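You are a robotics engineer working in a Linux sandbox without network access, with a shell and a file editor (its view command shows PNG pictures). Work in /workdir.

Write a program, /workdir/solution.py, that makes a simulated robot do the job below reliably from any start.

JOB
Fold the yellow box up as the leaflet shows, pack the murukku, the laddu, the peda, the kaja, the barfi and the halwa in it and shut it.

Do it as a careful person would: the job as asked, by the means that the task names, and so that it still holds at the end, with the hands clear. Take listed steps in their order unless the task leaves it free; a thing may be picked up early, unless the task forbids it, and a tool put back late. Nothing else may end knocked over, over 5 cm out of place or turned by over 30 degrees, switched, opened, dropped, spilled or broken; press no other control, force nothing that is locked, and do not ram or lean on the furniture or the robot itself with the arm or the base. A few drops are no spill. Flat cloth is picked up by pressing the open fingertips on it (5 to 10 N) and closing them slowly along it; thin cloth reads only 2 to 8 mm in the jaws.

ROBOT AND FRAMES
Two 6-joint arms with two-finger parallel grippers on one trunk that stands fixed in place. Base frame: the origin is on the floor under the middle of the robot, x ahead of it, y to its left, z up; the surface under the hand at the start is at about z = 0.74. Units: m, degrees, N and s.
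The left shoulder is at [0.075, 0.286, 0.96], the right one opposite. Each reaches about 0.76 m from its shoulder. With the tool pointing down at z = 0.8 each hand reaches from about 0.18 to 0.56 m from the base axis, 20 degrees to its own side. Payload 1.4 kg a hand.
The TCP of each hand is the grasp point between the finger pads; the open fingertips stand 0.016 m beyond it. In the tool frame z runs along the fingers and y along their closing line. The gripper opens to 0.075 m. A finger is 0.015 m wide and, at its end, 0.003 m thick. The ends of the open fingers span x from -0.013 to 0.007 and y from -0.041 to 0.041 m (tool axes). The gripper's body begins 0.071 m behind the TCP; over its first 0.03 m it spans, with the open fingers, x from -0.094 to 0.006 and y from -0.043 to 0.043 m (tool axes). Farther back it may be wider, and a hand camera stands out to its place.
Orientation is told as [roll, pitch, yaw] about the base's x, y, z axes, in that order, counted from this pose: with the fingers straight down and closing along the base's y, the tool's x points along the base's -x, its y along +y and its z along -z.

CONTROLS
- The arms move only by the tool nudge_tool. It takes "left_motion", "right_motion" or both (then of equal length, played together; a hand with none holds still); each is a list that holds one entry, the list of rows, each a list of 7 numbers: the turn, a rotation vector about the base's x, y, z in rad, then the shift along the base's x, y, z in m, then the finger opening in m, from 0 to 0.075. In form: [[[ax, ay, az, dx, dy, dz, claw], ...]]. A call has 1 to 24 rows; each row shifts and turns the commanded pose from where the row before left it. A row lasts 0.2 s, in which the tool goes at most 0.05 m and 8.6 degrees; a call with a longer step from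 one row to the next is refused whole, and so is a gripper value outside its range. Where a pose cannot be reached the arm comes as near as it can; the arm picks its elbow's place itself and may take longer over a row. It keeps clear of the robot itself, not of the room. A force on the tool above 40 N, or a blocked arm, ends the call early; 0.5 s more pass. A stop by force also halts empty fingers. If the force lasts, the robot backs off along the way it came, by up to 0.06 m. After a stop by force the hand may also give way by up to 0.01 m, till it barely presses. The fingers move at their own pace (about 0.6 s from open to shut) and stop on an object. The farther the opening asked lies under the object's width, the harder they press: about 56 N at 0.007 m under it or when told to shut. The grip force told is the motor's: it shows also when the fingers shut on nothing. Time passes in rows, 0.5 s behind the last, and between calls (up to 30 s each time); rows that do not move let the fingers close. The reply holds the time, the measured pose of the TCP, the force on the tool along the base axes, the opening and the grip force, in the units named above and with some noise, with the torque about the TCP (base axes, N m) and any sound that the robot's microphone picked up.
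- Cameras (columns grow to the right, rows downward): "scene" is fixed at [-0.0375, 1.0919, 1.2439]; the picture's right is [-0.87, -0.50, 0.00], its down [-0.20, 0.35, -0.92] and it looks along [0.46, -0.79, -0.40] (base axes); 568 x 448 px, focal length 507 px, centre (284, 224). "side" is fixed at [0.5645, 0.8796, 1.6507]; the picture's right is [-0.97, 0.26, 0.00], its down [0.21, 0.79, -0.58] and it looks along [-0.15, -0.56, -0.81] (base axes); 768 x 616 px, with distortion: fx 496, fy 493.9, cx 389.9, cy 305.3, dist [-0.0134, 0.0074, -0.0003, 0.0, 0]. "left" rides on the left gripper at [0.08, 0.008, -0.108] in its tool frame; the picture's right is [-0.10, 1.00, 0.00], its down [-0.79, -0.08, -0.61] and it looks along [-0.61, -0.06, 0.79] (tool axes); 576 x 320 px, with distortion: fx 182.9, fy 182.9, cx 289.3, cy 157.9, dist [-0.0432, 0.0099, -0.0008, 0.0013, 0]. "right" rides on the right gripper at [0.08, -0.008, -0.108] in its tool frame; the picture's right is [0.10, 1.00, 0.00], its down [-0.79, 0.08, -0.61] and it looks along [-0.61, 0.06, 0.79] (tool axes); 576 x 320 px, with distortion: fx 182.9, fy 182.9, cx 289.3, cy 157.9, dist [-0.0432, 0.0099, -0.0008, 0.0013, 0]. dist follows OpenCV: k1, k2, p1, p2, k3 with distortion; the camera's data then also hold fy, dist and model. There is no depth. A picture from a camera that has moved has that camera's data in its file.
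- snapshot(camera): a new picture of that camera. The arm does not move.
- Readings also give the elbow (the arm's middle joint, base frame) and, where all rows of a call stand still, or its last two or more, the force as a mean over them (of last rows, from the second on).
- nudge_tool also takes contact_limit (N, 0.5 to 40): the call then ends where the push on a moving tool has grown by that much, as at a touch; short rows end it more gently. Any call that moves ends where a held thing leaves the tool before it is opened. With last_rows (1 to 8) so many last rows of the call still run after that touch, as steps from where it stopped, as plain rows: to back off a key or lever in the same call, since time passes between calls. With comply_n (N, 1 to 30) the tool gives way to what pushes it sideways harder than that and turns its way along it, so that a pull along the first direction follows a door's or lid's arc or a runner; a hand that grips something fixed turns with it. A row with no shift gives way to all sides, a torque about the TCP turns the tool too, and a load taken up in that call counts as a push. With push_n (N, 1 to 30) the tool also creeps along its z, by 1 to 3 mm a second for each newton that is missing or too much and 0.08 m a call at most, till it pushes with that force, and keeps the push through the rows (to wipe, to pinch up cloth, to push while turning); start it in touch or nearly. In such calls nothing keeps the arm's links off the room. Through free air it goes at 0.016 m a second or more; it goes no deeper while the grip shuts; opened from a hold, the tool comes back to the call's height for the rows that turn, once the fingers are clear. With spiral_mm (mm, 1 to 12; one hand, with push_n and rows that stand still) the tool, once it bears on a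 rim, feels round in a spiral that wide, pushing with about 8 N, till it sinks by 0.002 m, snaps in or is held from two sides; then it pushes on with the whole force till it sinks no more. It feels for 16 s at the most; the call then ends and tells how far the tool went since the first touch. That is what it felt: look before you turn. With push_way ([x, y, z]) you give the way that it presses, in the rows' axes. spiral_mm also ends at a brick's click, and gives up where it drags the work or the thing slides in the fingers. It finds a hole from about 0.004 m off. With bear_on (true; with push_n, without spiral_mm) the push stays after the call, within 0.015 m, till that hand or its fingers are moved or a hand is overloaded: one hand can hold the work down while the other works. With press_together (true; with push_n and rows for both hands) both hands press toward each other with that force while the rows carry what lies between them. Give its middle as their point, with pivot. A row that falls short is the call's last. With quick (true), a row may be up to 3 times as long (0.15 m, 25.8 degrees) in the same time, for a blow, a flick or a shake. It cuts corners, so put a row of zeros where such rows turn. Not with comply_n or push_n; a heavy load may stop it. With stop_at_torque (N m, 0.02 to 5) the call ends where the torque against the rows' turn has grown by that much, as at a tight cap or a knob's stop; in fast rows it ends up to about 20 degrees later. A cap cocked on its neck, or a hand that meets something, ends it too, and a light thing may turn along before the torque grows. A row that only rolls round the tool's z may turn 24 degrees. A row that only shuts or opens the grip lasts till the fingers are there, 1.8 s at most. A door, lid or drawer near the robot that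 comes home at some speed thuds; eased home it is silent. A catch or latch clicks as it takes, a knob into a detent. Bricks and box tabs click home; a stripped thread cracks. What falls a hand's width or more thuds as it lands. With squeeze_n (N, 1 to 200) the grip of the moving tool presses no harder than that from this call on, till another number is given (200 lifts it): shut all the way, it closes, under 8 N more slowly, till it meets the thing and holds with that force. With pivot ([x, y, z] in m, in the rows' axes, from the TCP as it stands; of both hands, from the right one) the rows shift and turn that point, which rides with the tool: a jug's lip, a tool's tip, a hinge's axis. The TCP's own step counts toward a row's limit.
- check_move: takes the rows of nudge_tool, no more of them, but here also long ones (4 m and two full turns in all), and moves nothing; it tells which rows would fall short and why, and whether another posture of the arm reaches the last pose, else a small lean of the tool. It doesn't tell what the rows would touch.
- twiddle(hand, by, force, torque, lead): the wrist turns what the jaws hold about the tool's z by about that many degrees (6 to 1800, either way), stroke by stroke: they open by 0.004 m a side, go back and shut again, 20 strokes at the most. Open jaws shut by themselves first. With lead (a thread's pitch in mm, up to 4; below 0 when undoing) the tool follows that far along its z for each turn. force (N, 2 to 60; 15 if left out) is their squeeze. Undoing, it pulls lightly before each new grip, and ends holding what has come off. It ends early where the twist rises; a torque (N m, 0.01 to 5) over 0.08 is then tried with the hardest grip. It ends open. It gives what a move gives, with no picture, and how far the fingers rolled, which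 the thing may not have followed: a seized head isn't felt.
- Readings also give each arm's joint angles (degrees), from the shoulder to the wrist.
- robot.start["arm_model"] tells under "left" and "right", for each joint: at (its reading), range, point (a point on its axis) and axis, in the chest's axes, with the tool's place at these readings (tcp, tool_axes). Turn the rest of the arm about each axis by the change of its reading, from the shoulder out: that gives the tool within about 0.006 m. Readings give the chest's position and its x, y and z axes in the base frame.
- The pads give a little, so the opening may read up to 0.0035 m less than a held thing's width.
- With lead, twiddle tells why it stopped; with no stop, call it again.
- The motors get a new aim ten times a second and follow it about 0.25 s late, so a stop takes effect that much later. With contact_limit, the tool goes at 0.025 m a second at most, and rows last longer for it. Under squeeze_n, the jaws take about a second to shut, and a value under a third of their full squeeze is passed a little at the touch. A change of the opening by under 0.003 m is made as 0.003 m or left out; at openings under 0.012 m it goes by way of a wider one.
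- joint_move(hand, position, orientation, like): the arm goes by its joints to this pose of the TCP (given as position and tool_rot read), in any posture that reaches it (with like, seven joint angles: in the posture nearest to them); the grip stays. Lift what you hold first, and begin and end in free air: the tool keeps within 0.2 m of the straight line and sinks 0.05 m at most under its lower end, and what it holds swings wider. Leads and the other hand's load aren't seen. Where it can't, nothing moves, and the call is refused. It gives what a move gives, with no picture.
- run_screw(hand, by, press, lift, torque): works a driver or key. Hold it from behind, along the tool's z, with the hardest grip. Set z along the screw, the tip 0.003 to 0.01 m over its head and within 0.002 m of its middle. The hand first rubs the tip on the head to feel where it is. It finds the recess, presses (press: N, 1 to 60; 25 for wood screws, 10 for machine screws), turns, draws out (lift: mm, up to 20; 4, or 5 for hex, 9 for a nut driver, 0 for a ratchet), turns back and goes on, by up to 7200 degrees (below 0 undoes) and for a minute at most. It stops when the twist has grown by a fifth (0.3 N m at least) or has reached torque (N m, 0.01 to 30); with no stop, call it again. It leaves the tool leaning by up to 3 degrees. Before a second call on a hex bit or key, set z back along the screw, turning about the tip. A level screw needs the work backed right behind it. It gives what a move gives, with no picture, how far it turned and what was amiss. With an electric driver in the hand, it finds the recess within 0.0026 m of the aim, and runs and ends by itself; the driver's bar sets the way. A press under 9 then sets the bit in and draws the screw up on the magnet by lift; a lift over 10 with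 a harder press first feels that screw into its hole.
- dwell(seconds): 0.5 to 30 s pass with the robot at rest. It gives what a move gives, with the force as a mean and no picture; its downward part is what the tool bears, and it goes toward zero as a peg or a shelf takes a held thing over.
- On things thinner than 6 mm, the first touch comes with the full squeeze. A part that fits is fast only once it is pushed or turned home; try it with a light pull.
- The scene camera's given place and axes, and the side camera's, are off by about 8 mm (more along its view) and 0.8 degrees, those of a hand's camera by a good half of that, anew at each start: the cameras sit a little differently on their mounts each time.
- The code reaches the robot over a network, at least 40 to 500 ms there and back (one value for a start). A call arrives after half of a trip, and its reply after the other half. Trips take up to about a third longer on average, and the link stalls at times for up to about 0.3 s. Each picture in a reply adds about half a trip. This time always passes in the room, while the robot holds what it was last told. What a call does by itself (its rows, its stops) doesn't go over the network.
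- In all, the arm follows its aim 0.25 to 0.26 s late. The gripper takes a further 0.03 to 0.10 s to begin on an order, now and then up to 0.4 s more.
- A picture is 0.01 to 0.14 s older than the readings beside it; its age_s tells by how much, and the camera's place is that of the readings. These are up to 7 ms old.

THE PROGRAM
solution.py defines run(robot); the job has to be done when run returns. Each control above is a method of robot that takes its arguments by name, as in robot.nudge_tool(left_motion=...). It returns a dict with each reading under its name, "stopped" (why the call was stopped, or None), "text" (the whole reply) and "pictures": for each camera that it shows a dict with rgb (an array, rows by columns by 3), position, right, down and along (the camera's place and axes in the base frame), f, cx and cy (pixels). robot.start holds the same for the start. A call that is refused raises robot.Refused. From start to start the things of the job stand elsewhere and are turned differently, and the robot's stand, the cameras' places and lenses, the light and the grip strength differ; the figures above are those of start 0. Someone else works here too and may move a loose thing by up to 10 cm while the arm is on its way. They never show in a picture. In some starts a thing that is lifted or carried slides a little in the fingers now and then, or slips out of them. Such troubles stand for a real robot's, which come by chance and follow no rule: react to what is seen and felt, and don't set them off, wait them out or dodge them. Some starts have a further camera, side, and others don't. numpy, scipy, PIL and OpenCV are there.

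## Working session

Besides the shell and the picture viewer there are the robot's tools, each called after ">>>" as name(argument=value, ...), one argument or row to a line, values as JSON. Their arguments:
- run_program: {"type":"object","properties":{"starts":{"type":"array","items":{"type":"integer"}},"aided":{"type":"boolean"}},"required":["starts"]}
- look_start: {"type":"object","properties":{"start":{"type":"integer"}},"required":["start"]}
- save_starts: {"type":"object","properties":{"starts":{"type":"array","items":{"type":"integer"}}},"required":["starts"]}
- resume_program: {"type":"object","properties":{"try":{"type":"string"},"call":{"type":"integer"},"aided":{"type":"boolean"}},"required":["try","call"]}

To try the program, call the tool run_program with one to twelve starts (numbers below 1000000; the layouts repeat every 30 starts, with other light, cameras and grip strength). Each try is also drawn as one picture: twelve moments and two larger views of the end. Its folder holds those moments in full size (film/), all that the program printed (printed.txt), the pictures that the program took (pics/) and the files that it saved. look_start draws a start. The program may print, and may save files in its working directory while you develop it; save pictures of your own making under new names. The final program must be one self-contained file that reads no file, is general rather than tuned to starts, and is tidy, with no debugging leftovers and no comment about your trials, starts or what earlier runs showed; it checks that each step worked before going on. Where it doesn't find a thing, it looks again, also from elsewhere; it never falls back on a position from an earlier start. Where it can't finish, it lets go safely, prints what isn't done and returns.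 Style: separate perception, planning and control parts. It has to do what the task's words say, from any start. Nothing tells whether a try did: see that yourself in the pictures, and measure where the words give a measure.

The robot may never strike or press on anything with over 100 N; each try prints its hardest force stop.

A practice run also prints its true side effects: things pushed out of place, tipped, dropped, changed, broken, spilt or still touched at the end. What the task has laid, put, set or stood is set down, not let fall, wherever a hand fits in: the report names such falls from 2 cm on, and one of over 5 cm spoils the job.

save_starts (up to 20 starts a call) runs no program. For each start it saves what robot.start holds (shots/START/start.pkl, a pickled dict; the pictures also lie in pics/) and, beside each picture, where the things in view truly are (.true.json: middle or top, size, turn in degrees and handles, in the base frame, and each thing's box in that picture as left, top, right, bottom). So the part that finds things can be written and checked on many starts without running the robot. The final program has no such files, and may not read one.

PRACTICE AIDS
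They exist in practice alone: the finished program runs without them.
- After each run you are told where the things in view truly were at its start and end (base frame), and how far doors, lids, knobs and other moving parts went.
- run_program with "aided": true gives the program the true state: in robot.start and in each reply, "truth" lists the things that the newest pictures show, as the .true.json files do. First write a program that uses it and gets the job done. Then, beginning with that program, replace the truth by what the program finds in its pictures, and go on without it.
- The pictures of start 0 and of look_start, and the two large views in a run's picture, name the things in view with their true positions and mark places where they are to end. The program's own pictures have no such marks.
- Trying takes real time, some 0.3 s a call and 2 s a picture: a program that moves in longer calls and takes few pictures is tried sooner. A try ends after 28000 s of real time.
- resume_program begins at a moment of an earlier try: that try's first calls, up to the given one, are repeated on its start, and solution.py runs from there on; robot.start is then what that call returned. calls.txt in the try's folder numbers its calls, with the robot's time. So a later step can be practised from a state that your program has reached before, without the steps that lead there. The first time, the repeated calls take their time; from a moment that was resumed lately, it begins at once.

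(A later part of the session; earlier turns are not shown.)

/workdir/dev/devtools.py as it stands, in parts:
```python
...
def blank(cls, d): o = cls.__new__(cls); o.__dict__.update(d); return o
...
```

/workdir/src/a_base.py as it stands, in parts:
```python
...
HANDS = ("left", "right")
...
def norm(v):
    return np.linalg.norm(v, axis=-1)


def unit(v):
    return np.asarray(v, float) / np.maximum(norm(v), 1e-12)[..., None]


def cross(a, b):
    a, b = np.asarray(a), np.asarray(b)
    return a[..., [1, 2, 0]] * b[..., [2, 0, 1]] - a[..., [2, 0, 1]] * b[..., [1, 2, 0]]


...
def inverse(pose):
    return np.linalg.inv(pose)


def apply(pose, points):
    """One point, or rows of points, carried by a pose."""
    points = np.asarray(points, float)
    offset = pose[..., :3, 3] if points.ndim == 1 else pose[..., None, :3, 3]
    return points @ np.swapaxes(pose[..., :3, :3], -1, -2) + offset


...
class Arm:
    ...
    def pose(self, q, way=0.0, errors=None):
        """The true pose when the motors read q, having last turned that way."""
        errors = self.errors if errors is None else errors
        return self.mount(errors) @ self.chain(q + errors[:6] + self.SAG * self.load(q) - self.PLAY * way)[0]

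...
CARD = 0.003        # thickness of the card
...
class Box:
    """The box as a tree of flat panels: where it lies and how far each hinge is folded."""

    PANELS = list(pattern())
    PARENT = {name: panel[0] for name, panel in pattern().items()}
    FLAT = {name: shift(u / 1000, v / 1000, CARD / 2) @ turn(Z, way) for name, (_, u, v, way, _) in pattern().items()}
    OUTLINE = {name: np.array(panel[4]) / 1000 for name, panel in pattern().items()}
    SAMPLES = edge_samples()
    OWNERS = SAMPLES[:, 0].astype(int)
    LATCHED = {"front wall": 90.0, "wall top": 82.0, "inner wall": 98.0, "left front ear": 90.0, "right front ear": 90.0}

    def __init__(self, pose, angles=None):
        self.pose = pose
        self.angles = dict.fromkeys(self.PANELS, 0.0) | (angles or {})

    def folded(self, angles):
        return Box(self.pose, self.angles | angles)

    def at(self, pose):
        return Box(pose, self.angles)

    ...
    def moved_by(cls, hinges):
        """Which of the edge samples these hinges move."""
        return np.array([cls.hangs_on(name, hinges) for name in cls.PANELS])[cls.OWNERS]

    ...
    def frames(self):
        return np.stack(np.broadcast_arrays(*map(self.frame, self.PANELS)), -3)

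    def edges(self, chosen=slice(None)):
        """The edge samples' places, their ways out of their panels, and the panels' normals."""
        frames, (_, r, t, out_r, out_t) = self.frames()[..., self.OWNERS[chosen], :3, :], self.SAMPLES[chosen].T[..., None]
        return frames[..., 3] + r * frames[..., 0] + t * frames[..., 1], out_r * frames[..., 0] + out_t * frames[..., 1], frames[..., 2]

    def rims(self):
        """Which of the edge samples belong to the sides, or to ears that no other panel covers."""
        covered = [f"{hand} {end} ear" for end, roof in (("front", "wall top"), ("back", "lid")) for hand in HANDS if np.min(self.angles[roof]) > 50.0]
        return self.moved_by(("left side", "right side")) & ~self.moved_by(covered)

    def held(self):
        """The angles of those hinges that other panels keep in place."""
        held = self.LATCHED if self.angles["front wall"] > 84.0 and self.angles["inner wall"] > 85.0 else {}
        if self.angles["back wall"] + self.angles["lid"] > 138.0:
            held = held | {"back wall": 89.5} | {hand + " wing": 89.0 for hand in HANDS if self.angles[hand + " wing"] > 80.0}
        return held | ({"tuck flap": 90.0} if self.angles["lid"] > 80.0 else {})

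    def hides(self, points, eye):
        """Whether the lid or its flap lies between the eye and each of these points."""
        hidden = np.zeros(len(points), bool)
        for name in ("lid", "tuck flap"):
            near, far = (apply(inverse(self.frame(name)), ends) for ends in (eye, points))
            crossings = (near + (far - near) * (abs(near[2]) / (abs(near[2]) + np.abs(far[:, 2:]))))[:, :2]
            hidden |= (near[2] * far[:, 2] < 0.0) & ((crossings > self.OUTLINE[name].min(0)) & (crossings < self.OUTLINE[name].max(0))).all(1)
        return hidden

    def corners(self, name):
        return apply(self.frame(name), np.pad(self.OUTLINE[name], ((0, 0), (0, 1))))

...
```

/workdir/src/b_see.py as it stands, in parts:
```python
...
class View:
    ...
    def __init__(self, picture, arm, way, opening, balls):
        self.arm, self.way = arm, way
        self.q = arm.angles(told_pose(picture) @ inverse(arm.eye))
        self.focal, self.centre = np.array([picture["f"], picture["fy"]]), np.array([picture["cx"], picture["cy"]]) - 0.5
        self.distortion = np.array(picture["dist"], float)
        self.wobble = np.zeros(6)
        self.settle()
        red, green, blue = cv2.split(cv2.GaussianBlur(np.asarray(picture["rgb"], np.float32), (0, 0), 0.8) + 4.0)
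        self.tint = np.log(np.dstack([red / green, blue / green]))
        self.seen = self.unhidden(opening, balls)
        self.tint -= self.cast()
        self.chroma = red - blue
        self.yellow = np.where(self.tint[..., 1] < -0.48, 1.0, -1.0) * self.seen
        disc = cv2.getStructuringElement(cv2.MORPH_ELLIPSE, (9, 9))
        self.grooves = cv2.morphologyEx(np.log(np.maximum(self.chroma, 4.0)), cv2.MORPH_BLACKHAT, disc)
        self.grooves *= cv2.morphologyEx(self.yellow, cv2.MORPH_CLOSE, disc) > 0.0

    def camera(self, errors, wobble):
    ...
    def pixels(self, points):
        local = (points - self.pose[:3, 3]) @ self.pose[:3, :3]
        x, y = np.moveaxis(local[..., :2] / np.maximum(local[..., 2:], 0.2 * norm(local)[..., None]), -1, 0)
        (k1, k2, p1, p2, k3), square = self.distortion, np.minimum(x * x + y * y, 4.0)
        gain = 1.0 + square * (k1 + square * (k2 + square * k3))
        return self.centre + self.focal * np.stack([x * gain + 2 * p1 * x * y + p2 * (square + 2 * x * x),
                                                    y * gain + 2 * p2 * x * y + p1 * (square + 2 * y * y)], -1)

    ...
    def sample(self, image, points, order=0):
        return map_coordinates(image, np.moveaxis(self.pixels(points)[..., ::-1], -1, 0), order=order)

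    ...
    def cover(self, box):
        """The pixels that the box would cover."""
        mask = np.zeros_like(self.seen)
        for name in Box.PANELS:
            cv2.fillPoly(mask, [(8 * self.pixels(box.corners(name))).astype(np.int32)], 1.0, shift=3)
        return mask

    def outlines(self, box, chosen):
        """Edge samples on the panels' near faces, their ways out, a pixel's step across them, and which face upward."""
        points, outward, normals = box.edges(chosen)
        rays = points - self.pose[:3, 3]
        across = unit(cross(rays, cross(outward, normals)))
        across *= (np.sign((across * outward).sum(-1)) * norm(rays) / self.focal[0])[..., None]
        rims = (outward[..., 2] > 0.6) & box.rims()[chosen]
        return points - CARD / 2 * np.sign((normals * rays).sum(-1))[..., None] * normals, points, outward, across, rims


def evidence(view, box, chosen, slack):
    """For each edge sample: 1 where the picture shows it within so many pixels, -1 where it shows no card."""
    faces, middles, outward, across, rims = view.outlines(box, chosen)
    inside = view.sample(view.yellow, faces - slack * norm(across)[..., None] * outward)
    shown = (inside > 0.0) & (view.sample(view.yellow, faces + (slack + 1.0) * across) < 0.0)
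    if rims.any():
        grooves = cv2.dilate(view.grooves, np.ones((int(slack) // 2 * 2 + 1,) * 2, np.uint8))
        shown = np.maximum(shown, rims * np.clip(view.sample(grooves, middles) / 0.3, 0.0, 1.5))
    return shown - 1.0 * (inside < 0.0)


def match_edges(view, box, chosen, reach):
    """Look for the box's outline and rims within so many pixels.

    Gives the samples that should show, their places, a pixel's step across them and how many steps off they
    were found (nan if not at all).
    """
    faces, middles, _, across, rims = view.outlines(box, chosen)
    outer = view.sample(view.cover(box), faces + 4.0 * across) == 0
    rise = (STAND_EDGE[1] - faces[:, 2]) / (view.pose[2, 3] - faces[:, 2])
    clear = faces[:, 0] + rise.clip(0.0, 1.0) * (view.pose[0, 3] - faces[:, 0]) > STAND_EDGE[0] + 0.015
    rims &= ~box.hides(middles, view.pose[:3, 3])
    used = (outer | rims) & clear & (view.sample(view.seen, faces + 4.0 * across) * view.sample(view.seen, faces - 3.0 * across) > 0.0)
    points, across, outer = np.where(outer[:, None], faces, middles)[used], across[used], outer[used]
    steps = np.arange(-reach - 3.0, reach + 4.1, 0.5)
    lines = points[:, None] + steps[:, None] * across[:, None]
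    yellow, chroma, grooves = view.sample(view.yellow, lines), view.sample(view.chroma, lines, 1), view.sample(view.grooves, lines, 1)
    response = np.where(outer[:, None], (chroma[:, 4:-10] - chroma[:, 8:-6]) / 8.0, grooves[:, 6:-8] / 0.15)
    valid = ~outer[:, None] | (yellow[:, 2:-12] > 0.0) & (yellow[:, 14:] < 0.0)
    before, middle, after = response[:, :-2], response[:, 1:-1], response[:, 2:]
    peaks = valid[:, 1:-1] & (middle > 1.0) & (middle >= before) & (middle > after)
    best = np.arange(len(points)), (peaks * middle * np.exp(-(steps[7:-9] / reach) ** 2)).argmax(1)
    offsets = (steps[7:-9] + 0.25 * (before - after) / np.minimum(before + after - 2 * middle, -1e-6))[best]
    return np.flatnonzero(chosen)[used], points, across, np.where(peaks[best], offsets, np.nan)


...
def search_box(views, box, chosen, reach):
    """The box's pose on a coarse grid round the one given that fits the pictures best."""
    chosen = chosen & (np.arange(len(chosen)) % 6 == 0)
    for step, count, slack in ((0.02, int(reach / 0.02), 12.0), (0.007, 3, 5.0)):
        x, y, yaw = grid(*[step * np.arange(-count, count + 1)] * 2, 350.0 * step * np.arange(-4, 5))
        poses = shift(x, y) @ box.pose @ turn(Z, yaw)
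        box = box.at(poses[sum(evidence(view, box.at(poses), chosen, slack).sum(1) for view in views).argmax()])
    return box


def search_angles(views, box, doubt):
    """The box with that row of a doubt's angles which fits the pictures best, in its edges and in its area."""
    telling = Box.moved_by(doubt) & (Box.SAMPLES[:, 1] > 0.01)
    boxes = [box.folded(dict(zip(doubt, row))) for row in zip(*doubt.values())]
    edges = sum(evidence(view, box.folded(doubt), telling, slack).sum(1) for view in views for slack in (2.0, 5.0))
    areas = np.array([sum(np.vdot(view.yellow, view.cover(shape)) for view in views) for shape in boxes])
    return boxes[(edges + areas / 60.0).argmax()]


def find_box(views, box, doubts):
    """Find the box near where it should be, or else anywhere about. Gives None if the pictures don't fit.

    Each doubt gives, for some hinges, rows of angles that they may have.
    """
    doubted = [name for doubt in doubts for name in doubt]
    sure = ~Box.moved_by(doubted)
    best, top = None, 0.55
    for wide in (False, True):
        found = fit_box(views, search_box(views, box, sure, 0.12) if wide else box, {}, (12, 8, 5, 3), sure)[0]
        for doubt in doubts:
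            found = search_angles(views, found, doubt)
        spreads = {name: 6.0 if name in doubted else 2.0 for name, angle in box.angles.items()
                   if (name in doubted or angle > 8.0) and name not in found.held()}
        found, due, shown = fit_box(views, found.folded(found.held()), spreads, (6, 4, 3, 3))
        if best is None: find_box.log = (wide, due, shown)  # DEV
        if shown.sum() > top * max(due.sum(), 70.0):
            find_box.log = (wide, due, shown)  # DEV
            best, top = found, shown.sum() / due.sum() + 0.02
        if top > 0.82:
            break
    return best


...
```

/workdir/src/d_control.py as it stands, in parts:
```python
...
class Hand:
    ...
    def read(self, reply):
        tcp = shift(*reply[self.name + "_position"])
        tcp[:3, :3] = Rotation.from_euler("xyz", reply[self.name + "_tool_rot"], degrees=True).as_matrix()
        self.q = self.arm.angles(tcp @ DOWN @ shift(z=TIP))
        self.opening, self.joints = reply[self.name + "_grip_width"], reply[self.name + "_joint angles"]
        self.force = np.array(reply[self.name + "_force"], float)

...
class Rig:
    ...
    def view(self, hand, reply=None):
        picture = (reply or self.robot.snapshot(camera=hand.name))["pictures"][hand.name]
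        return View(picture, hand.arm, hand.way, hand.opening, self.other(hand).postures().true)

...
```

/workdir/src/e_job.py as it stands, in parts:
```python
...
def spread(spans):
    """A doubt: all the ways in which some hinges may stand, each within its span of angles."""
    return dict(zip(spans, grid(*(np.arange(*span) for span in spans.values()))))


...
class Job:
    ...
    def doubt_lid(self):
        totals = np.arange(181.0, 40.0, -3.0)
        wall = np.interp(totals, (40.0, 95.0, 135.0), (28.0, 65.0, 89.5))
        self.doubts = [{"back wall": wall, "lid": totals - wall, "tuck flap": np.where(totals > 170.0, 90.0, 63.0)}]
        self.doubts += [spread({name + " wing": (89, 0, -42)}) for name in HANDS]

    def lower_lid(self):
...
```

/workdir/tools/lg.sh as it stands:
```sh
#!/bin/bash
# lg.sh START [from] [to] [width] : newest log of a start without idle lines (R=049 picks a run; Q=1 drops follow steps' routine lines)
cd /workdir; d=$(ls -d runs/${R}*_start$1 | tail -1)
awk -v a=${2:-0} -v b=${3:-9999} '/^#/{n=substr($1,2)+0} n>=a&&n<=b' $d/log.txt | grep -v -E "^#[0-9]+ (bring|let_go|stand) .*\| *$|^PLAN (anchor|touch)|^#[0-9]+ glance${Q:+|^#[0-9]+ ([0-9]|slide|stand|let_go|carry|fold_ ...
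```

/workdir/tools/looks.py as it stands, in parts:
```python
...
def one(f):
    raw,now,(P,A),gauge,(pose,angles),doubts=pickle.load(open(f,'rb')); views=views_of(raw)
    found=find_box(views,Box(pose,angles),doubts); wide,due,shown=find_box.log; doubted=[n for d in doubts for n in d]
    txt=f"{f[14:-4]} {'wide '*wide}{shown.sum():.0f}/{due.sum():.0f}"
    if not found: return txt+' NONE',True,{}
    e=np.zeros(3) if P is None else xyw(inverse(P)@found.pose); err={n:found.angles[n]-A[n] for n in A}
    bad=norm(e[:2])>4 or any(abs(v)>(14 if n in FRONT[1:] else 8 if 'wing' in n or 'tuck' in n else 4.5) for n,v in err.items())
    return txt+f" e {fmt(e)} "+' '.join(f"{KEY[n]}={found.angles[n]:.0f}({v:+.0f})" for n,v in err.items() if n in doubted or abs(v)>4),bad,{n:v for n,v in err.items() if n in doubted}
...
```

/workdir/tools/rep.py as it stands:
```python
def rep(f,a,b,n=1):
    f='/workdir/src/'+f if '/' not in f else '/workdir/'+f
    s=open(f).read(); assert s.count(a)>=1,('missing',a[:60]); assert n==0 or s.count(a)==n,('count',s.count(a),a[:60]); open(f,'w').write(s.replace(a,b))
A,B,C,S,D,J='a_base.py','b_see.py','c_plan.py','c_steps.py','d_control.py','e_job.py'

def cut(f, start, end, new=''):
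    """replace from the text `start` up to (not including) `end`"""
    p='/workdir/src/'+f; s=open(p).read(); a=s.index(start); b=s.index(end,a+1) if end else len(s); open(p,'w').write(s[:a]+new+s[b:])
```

View /workdir/view/a.png

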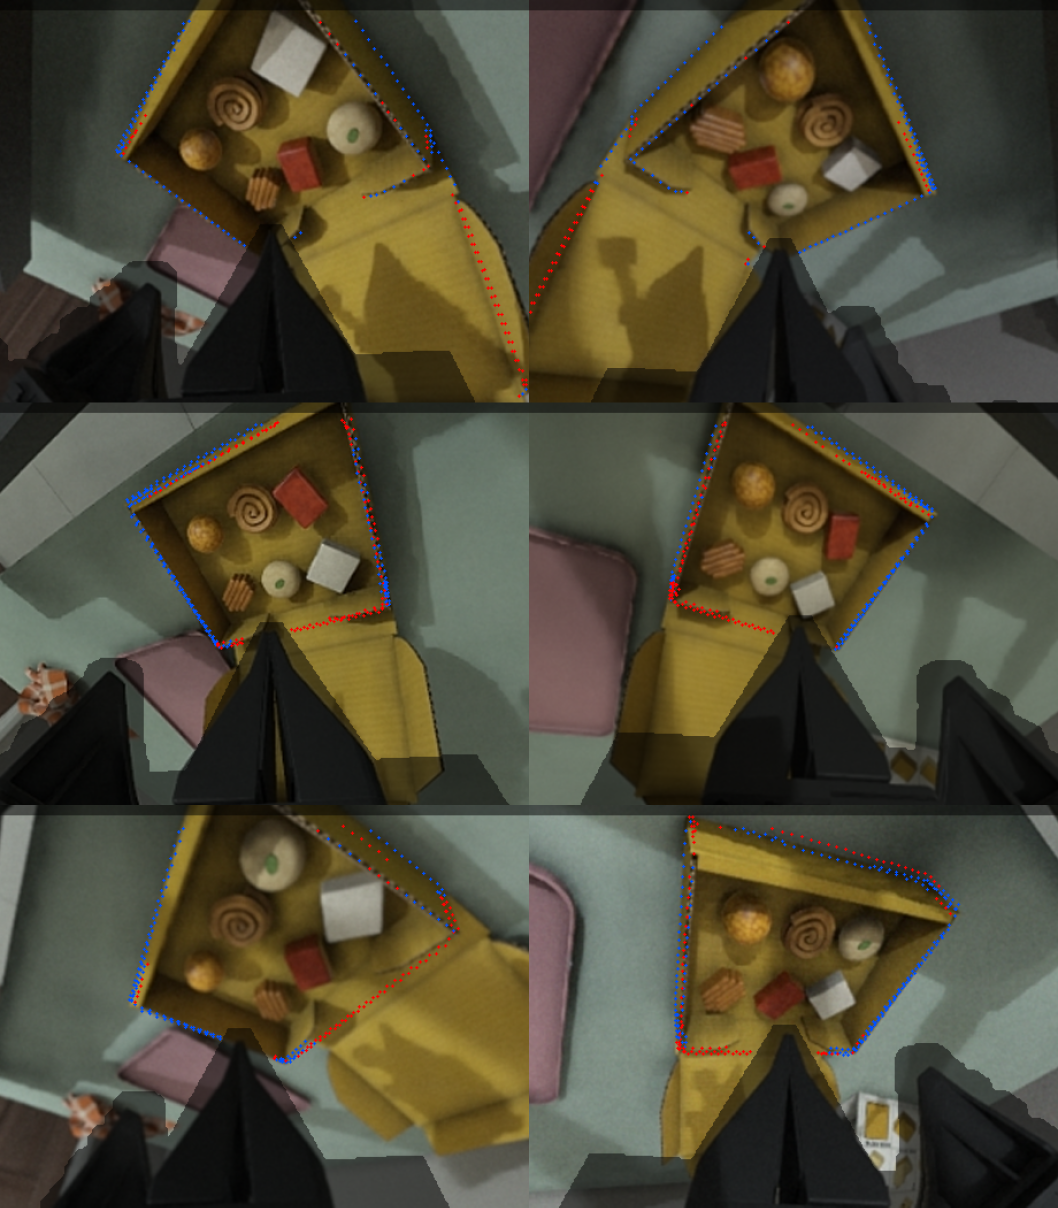

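```bash
cd /workdir; python3 - <<'E'
exec(open('/workdir/tools/rep.py').read())
rep(B,'''        disc = cv2.getStructuringElement(cv2.MORPH_ELLIPSE, (9, 9))
        self.grooves = cv2.morphologyEx(np.log(np.maximum(self.chroma, 4.0)), cv2.MORPH_BLACKHAT, disc)
        self.grooves *= cv2.morphologyEx(self.yellow, cv2.MORPH_CLOSE, disc) > 0.0
''','''        shade, disc = np.log(np.maximum(self.chroma, 4.0)), cv2.getStructuringElement(cv2.MORPH_ELLIPSE, (9, 9))
        card = cv2.morphologyEx(np.maximum(self.yellow, 0.0), cv2.MORPH_CLOSE, disc)
        self.grooves = cv2.morphologyEx(shade, cv2.MORPH_BLACKHAT, disc) * card
        self.slopes = (cv2.Sobel(shade, -1, 1, 0) + 1j * cv2.Sobel(shade, -1, 0, 1)) / 8.0 * cv2.erode(card, np.ones((5, 5)))
''')
cut(B,'    def outlines(self, box, chosen):','def match_edges','''    def outlines(self, box, chosen):
        """Edge samples on the panels' near faces and in their middles, a pixel's step across them, and which face upward."""
        points, outward, normals = box.edges(chosen)
        rays = points - self.pose[:3, 3]
        across = unit(cross(rays, cross(outward, normals)))
        across *= (np.sign((across * outward).sum(-1)) * norm(rays) / self.focal[0])[..., None]
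        rims = (outward[..., 2] > 0.6) & Box.RIMS[chosen]
        return points - CARD / 2 * np.sign((normals * rays).sum(-1))[..., None] * normals, points, across, rims


def outline_votes(view, box, chosen, slack):
    """How many edge samples the picture shows within so many pixels, less those where it shows no card."""
    faces, _, across, _ = view.outlines(box, chosen)
    inside, outside = (view.sample(view.yellow, faces + steps * across) for steps in (-slack, slack + 1.0))
    return ((inside > 0.0) & (outside < 0.0)).sum(-1) - (inside < 0.0).sum(-1)


def likeness(view, box, chosen):
    """How well the picture fits the box's shape: in its area, its dark rims and the steps in shade where card lies before card."""
    cover, (faces, middles, across, rims) = view.cover(box), view.outlines(box, chosen)
    steps = np.arange(-1.5, 2.0)[:, None, None] * across
    slopes = view.sample(view.slopes, faces + steps, 1) * (unit(view.pixels(faces + across) - view.pixels(faces)) @ [1, -1j])
    shades = np.clip((np.abs(slopes.real) - np.abs(slopes.imag)).max(0) / 0.05, 0.0, 1.0) * view.sample(cover, faces + 4.0 * across)
    grooves = np.clip(view.sample(view.grooves, middles + steps).max(0) / 0.3, 0.0, 1.5) * rims
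    return np.vdot(view.yellow, cover) / 30.0 + (shades + grooves)[~box.hides(middles, view.pose[:3, 3])].sum()


''')
rep(B,'''    faces, middles, _, across, rims = view.outlines(box, chosen)
    outer = view.sample(view.cover(box), faces + 4.0 * across) == 0
''','''    faces, middles, across, rims = view.outlines(box, chosen)
    outer = ~view.sample(view.cover(box), np.array([middles + 1.7 * across, faces + 4.0 * across])).any(0)
''')
rep(B,'sum(evidence(view, box.at(poses), chosen, slack).sum(1) for view in views)','sum(outline_votes(view, box.at(poses), chosen, slack) for view in views)')
cut(B,'def search_angles','def find_box','''def search_angles(views, box, doubt):
    """The box with that row of a doubt's angles which fits the pictures best."""
    telling = Box.moved_by(doubt) & (Box.SAMPLES[:, 1] > 0.01)
    return max((box.folded(dict(zip(doubt, row))) for row in zip(*doubt.values())),
               key=lambda shape: sum(likeness(view, shape, telling) for view in views))


''')
cut(A,'    def rims(self):','    def held(self):','')
rep(A,'''    OWNERS = SAMPLES[:, 0].astype(int)
''','''    OWNERS = SAMPLES[:, 0].astype(int)
    RIMS = np.array([name.endswith(("side", "ear")) for name in PANELS])[OWNERS]    # cut edges that come to face upward
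''')
cut(A,'    def hides(self, points, eye):','    def corners(self','''    def hides(self, points, eye):
        """Whether a panel lies between the eye and each of these points."""
        hidden = np.zeros(len(points), bool)
        for into, outline in zip(inverse(self.frames()), self.OUTLINE.values()):
            near, far = apply(into, eye), apply(into, points)
            crossings = (near + (far - near) * (abs(near[2]) / (abs(near[2]) + np.abs(far[:, 2:]))))[:, :2]
            hidden |= (np.sign(near[2]) * far[:, 2] < -0.0005) & ((crossings > outline.min(0)) & (crossings < outline.max(0))).all(1)
        return hidden

''')
rep(J,'''        totals = np.arange(181.0, 40.0, -3.0)
        wall = np.interp(totals, (40.0, 95.0, 135.0), (28.0, 65.0, 89.5))
        self.doubts = [{"back wall": wall, "lid": totals - wall, "tuck flap": np.where(totals > 170.0, 90.0, 63.0)}]
        self.doubts += [spread({name + " wing": (89, 0, -42)}) for name in HANDS]
''','''        totals = np.arange(181.0, 18.0, -3.0)
        wall, wing = np.interp(totals, (19.0, 55.0, 95.0, 135.0), (5.0, 37.0, 65.0, 89.5)), np.where(totals > 135.0, 89.0, 56.0)
        self.doubts = [{"back wall": wall, "lid": totals - wall, "tuck flap": np.where(totals > 170.0, 90.0, 63.0), "left wing": wing, "right wing": wing}]
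        self.doubts += [{name + " wing": (89.0, 56.0, 40.0, 20.0, 0.0)} for name in HANDS]
''')
s=open('/workdir/tools/looks.py').read()
s=s.replace("    found=find_box(views","    if any(len(d)>2 and 'tuck flap' in d for d in doubts): j=blank(Job,{}); j.doubt_lid(); doubts=j.doubts\n    found=find_box(views")
open('/workdir/tools/looks.py','w').write(s)
E
grep -n "outlines\|evidence\|\.rims" src/*.py; time python3 tools/looks.py 066 > /tmp/l.txt; grep -v -E "lbe=[0-9]\(|rfe=11[0-9]\(" /tmp/l.txt | cut -c1-170
```

```text
src/a_base.py:254:    """Points along the flaps' outlines: the panel's number, the place and the way out of the panel."""
src/b_see.py:115:    def outlines(self, box, chosen):
src/b_see.py:127:    faces, _, across, _ = view.outlines(box, chosen)
src/b_see.py:134:    cover, (faces, middles, across, rims) = view.cover(box), view.outlines(box, chosen)
src/b_see.py:148:    faces, middles, across, rims = view.outlines(box, chosen)
src/b_see.py:270:    """The outlines of the patches in a mask that are at least so many pixels wide, largest first."""
src/b_see.py:272:    outlines = cv2.findContours(mask, cv2.RETR_EXTERNAL, cv2.CHAIN_APPROX_NONE)[0]
src/b_see.py:273:    return [outline[:, 0] for outline in sorted(outlines, key=cv2.contourArea, reverse=True)]
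066_start11/look0356 361/379 e -1,0,0 ls=90(-1) rs=92(+0) rbe=82(-5)
066_start11/look0403 288/304 e -2,0,0 rbe=82(-6)
066_start11/look0457 265/293 e 0,-1,0 rbe=83(-5)
066_start12/look0422 270/280 e -1,-2,0 l=20(+1) rbe=87(-5)
066_start12/look0445 272/279 e -1,-1,0 l=19(+1) lbe=87(-5) lw=54(-1) rbe=86(-5) rw=51(-2)
066_start12/look0459 265/276 e -2,0,0 l=18(+1) lbe=87(-5) rbe=86(-5)
066_start12/look0570 205/321 e 0,0,0 rbe=86(-6)
066_start12/look0588 272/308 e 0,0,0 rbe=86(-6)
066_start12/look0606 wide 287/303 e -2,0,0 lbe=87(-5) lw=55(-1) rbe=85(-7)
066_start12/look0616 254/409 e 1,-1,0 ls=90(-1) lbe=87(-5) rs=92(+0)
066_start12/look0627 252/376 e -2,0,0 lbe=87(-5)
066_start12/look0637 wide 237/443 NONE
066_start12/look0642 205/317 e 3,-3,0 ls=86(-5) rs=93(+1) rbe=85(-6)
066_start12/look0653 276/441 e 1,0,0 lbe=87(-5)
066_start12/look0671 343/380 e 0,0,0 lbe=87(-4) rbe=85(-7)
066_start13/look0339 349/358 e -3,1,0 lbe=84(-4) rbe=79(-6)
066_start13/look0387 241/254 e -3,0,-1 l=20(-1) lbe=82(-6) rbe=87(-8)
066_start13/look0398 274/307 e 0,1,0 ls=90(-2) rs=92(+0) rbe=88(-7)
066_start13/look0410 246/257 e -3,0,0 l=21(+0) lbe=82(-5) lw=52(-1) rbe=87(-7) rw=55(-1)
066_start13/look0426 247/259 e -2,1,0 l=19(-0) tf=61(-1) lbe=82(-6) rbe=88(-6)
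066_start13/look0465 297/309 e -3,1,0 rbe=88(-6)
066_start13/look0516 294/309 e -3,1,0 rbe=88(-6)
066_start15/look0508 426/492 e -1,0,0 fw=50(-2) wt=35(-16) iw=38(+23)
066_start15/look0529 492/519 e -1,1,0 fw=51(-1) wt=32(-18) iw=38(+23)
066_start15/look0550 436/485 e -1,1,0 fw=49(-3) wt=38(-13) iw=37(+21)
066_start15/look0571 475/514 e -1,1,0 fw=51(-1) wt=35(-15) iw=39(+22)
066_start15/look0602 416/434 e -3,1,0 fw=52(+0) wt=74(+24) iw=-3(-25) rfe=100(+4)
066_start15/look0629 344/353 e -2,0,0 rbe=76(-5)
066_start15/look0640 361/381 e 0,1,0 ls=90(-1) rs=91(-0) rbe=75(-5)
066_start15/look0677 236/245 e -2,-1,0 l=21(+0) lbe=85(-4) rbe=87(-5)
066_start15/look0700 251/259 e -3,0,0 l=21(+0) lbe=83(-5) lw=53(-1) rbe=88(-4) rw=54(-1)
066_start15/look0714 246/250 e -3,0,0 l=19(-0) tf=62(-0) lbe=83(-5) rbe=87(-5)
066_start15/look0801 wide 180/302 e 5,1,0 rbe=87(-5)
066_start15/look0805 wide 108/314 NONE
066_start15/look0823 243/255 e -3,0,0 l=20(-0) tf=63(+1) lbe=84(-5) lw=56(-1) rbe=87(-4) rw=55(-0)
066_start15/look0832 220/234 e -2,0,0 l=20(-0) tf=63(+1) lbe=84(-5) lw=56(-1) rw=55(-0)
066_start15/look0841 255/276 e -3,0,0 l=20(-0) tf=62(-0) lbe=84(-5) lw=56(-1) rw=55(-1)
066_start3/look0357 257/263 e -3,0,0 bw=32(-1) l=16(+1) lbe=84(-4) lw=53(-1) rbe=90(-5) rw=54(-1)
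066_start3/look0372 258/263 e -4,1,-1 l=14(+1) lbe=83(-4) rbe=90(-5)
066_start3/look0454 253/293 e 0,1,-1 lbe=83(-5)
066_start3/look0498 308/336 e -1,0,0 l=94(+7) tf=90(-3) lw=89(+1) rw=89(+1)
066_start4/look0400 358/376 e 0,-2,-1 ls=91(-1) lbe=109(+10) rs=91(+0)
066_start4/look0410 357/384 e 2,-2,0 fw=21(+0) ls=90(-1) lbe=109(+10) rs=92(+1)
066_start4/look0420 359/381 e 0,-1,0 ls=91(-1) lbe=109(+10) rs=91(+0)
066_start4/look0471 265/274 e -1,-1,-1 rbe=91(-6)
066_start4/look0493 233/240 e -2,0,-1 l=22(+1) lw=55(-1) rbe=92(-5) rw=52(-1)
066_start4/look0507 232/240 e -2,0,0 l=20(-1) rbe=91(-5)
066_start4/look0602 299/401 e -3,-1,0 rbe=91(-5)
066_start5/look0375 249/265 e -3,0,0 l=15(-0) lbe=83(-5) lw=55(-1) rbe=82(-5) rw=52(-1)
066_start5/look0390 244/264 e -3,0,0 l=14(-0) lbe=82(-6) rbe=82(-5)
066_start5/look0453 285/305 e -2,0,0 rbe=83(-5)
066_start5/look0495 300/344 e -2,-1,0 l=93(+14) tf=90(-6) lw=89(+1) rw=89(+1)
066_start6/look0300 287/336 e -1,-1,0 rfe=-36(-7) rbe=-32(-6)
066_start6/look0328 303/352 e 0,1,0 ls=-0(-0) lfe=1(+1) lbe=-0(-1) rfe=-36(-8)
066_start6/look0356 294/329 e 0,0,0 ls=-0(-0) lfe=1(+1) lbe=-0(-0) rfe=-36(-8)
066_start7/look0441 364/396 e 2,0,0 fw=85(-5) wt=45(-38) iw=101(+4) lfe=85(-5) rfe=82(-7)
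066_start7/look0497 258/267 e -2,-1,1 l=20(+1) lbe=85(-4) rbe=83(-5)
066_start7/look0563 300/325 e -3,-1,1 lbe=84(-5)
066_start8/look0349 wide 342/430 e 0,0,0 fw=24(-3) wt=56(+8) iw=-3(-5) lbe=87(+4) rs=91(+20) rfe=101(+19)
066_start8/look0359 382/443 e 0,0,0 wt=0(-48) iw=51(+49) ls=90(-2) lbe=87(+4) rs=89(-0) rfe=100(+12)
066_start8/look0380 wide 43/382 NONE
066_start8/look0384 wide 32/356 NONE
066_start8/look0388 wide 96/315 NONE
297 looks 91 bad; fw -0.3/0.3 wt -12.6/15.3 iw +6.3/20.9 bw -1.0/1.0 l +0.4/0.7 tf -1.4/1.5 ls -1.4/1.4 lfe -0.4/0.7 lbe -0.3/0.8 lw -0.7/0.9 rs -0.4/0.4 rfe -0.5/0.6 rbe
real	3m16.790s
user	5m8.998s
sys	0m0.625s
```

```bash
cd /workdir; R=066 tools/lg.sh 15 455 509 190 | sed -E 's/ F [-0-9,]+//g' ; echo; R=066 tools/lg.sh 8 304 381 190 | sed -E 's/ F [-0-9,]+//g'
```

```text
#456 LOOK 418/460 456,36,0 e 0,0,0 fw=20(-0) ls=89(-1) rs=92(-0)
PLAN roll the front wall l24:0.95 r475:0.76 gap 33
#462 hold_down r 35,-45,6 e 1,1,0
#463 roll_front l -195,54,22 e 1,5,0 r 35,-45,6 e 1,1,-1
#464 10/216 t2.0 l -189,54,36 e 2,5,0 | fw=26 iw=1 wt=1
#465 21/216 t1.8 l -180,54,50 e 2,4,-2 | fw=32 iw=3 wt=3
#466 31/216 t1.8 l -170,54,62 e 0,4,-2 | fw=38 iw=4 wt=5
#467 39/216 t2.0 l -160,54,71 e 2,4,-1 | fw=45 iw=6 wt=7
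#468 47/216 t2.0 l -147,54,80 e -1,4,-2 | fw=51 wt=8
#469 54/216 t2.2 l -135,54,86 e -1,4,-2 | fw=58 iw=7 rs=91
#470 61/216 t2.5 l -123,54,91 e 2,4,0 | 456,30,-1 fw=66
#471 70/216 t2.2 l -106,54,95 e 1,4,0 | fw=75
#472 81/216 t2.0 l -89,54,96 e -1,4,0 | fw=83
#473 96/216 t2.2 l -75,54,93 e -3,3,-1 | fw=91 iw=6
#474 122/216 t2.5 l -72,54,82 e -9,5,-2 g27 | iw=13 lfe=101 ls=90 wt=27
#475 150/216 t2.1 l -76,54,63 e -3,3,0 g53 | 457,30,-1 lfe=103 wt=61
#476 170/216 t2.1 l -73,54,49 e -5,3,0 g56 | iw=11 wt=87
#477 190/216 t2.4 l -72,54,36 e -2,3,11 g47 | iw=12 lfe=98 rs=92 wt=90
#478 197/216 t3.8 l -72,54,32 e 0,3,14 g44 | iw=14 wt=89
#479 200/216 t4.5 l -73,54,30 e 2,4,14 g41 | iw=17
#480 203/216 t4.5 l -73,54,29 e 1,4,14 g41 | iw=23 lfe=97 wt=87
#481 roll_front l -207,54,62 e 1,2,-1 r 35,-45,6 e 0,2,-1 | fw=44 iw=12 rfe=99 wt=50
#484 bring r -110,-55,132 e 3,-2,-2 | ls=91
#486 LOOK 508/571 455,36,0 e -2,0,0 fw=42(-1) wt=50(-0) iw=18(+5)
PLAN roll the front wall l24:0.90 r1063:0.78 gap 20
#491 stand r 35,-45,7 e 1,-2,0 | rs=90
#492 hold_down r 35,-45,7 e 1,0,0
#493 roll_front l -117,54,78 e -1,1,-1 r 35,-45,7 e 1,0,0
#494 15/126 t2.0 l -101,54,79 e 0,0,0 | fw=54
#495 30/126 t2.0 l -86,54,77 e 0,1,-1 | fw=64 wt=56
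#496 46/126 t2.0 l -73,54,73 e -7,1,-5 g42 | fw=80 iw=15 wt=66
#497 76/126 t1.1 l -74,54,52 e -6,1,-1 g58 | fw=82 iw=19 wt=84
#498 95/126 t1.4 l -72,54,39 e -1,1,8 g49 | fw=86 iw=23 rs=91 wt=82
#499 107/126 t2.4 l -72,54,32 e 3,1,13 g43 | fw=88 iw=25 rs=92
#500 111/126 t4.1 l -73,54,30 e 5,1,15 g40 | iw=27 wt=81
#501 113/126 t4.5 l -73,54,29 e 5,1,15 g40 | iw=30 wt=80
#502 114/126 t4.5 l -73,54,28 e 5,1,14 g40 | iw=32 wt=79
#503 roll_front l -129,54,118 e 2,3,0 r 35,-45,7 e 2,0,0 | fw=52 iw=15 rfe=102 rs=91 wt=50
#508 LOOK 460/558 456,36,0 e -1,0,0 fw=50(-1) wt=27(-23) iw=47(+32)
PLAN roll the front wall l24:0.87 r475:0.71 gap 34

#304 LOOK 363/398 445,29,-1 e 1,1,0 ls=90(-2) rs=92(-0)
PLAN tip the box l 8 0.2
#309 tip_over l -91,-53,21 e -2,1,1 g3 | 410,27,-1 t49 fw=49 lfe=90 rfe=99
#310 tip_over l -68,-22,68 e -3,0,1 g35 | 441,23,-3 fw=21
#314 LOOK 363/414 446,24,-3 e 1,0,0 fw=21(-0) ls=90(-2) rs=92(+0)
PLAN roll the front wall l24:0.86 r475:0.62 gap 25
#319 stand r 35,-45,6 e -2,-1,-1 | rs=90
#320 hold_down r 35,-45,6 e -3,-1,0
#321 roll_front l -195,54,23 e 2,2,4 r 35,-45,6 e -2,-1,-1 | 442,23,-3
#322 10/215 t2.0 l -189,54,37 e 2,2,0 | fw=26 iw=1 wt=1
#323 20/215 t2.0 l -180,54,50 e 2,2,0 | fw=33 iw=2 wt=3
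#324 31/215 t1.8 l -169,54,63 e 0,2,-1 | fw=39 iw=4 wt=5
#325 39/215 t2.0 l -159,54,72 e 0,2,0 | fw=44 iw=5 wt=6
#326 47/215 t2.0 l -146,54,81 e -2,2,0 | fw=51 iw=6 wt=7
#327 54/215 t2.2 l -134,54,87 e -1,2,1 | fw=59
#328 62/215 t2.2 l -120,54,92 e -2,2,1 | fw=66
#329 69/215 t2.5 l -107,54,95 e -1,2,2 | fw=73
#330 79/215 t2.5 l -90,54,96 e 0,2,2 | fw=83
#331 95/215 t2.5 l -75,54,93 e -2,2,1 | fw=90 iw=7 wt=8
#332 123/215 t2.7 l -72,54,81 e -2,2,3 g29 | fw=91 iw=14 lfe=97 wt=31
#333 141/215 t3.2 l -74,54,69 e 4,1,0 g46 | wt=56
#334 160/215 t3.3 l -76,54,55 e 4,1,-2 g60 | fw=89 iw=12 lfe=91 wt=81
#335 187/215 t2.7 l -72,54,37 e 5,1,9 g49 | fw=90 iw=13 rs=92 wt=88
#336 199/215 t3.9 l -73,54,30 e 8,1,16 g43 | fw=89 iw=14
#337 199/215 t4.5 l -73,54,30 e 7,1,16 g43
#338 199/215 t4.5 l -73,54,30 e 7,1,15 g43 | iw=15
#339 roll_front l -207,54,63 e 30,-5,1 g3 r 35,-45,6 e -6,-2,-1 | 437,21,-1 fw=24 iw=0 rfe=102 rs=91 wt=24
#340 let_go r 35,-45,66 e -2,2,1 | 411,26,-2 t1 fw=19 iw=1 rbe=71 wt=36
#341 bring l -110,54,134 e -11,0,-5 g2 | 448,94,43 t13 fw=54 iw=2 lfe=90 rfe=92 rs=41 wt=44
#343 STOP bring the move was stopped: stopped in row 8 (left hand): the held thing left the tool; the commanded pose is now the measured one | 447,77,37 fw=27 lbe=83 rfe=82 rs=72 wt=48
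#349 LOOK wide 328/458 452,78,37 e 0,0,0 fw=28(+1) wt=0(-48) iw=52(+50) lbe=87(+4) rs=91(+20) rfe=101(+19)
PLAN roll the front wall l24:0.77 r572:0.70 gap 20
PLAN move the box l2:0.97 r19:0.92 gap 35
#351 bring r 0,-127,76 e -1,2,-2 | rbe=72
#354 carry l 31,52,36 e 11,-5,1 r -93,-114,36 e 3,2,7 | 447,39,-3 fw=26 rfe=88 rs=92
#355 carry l 44,70,86 e 1,1,-2 r -106,-131,86 e 1,1,1 | rs=89
#359 LOOK 391/470 451,40,-3 e 0,0,0 ls=90(-2) lbe=87(+4) rs=89(-0) rfe=100(+12)
PLAN roll the front wall l24:0.85 r572:0.69 gap 26
#365 hold_down r 35,-25,8 e -1,-1,1
#366 roll_front l -155,54,63 e 0,-1,1 r 35,-25,8 e -1,-2,1
#367 11/158 t2.0 l -141,54,71 e 1,-1,0 | fw=31 iw=3 wt=50
#368 26/158 t1.8 l -126,54,77 e 3,-1,0 | fw=39 iw=4 wt=54
#369 36/158 t1.4 l -102,54,88 e 2,-1,-1 | fw=52 wt=58
#370 38/158 t1.4 l -85,54,92 e 0,-1,-2 | fw=57 iw=5 wt=62
#371 49/158 t1.4 l -72,54,89 e -2,-1,-2 g11 | fw=62 iw=6 wt=70
#372 80/158 t1.1 l -74,54,72 e -9,1,-1 g44 | fw=39 iw=8 wt=76
#373 105/158 t0.6 l -75,54,54 e -17,4,0 g58 | fw=29 iw=7 wt=75
#374 122/158 t1.1 l -72,54,42 e -27,4,-2 g52 | fw=15 iw=9 wt=92
#375 roll_front l -167,54,103 e 31,0,-9 g2 r 35,-25,8 e -3,-2,4 | 444,37,-2 t4 bw=4 fw=40 iw=3 wt=33
#376 let_go r 35,-25,68 e -2,5,3 | 417,43,-2 t6 fw=31 wt=46
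#377 bring l -107,49,141 e -24,-15,-2 g3 | 429,105,58 t15 fw=65 iw=1 ls=91 rfe=72 rs=32 wt=36
#378 bring r -103,-58,138 e 66,-6,2 | 388,86,47 t13 fw=62 iw=2 rfe=73 rs=44 wt=42
#380 LOOK wide 29/433
#381 bring l -130,48,187 e -51,-12,-2 g6 | 355,105,51 t14 fw=64 iw=0 rfe=72 wt=38
```

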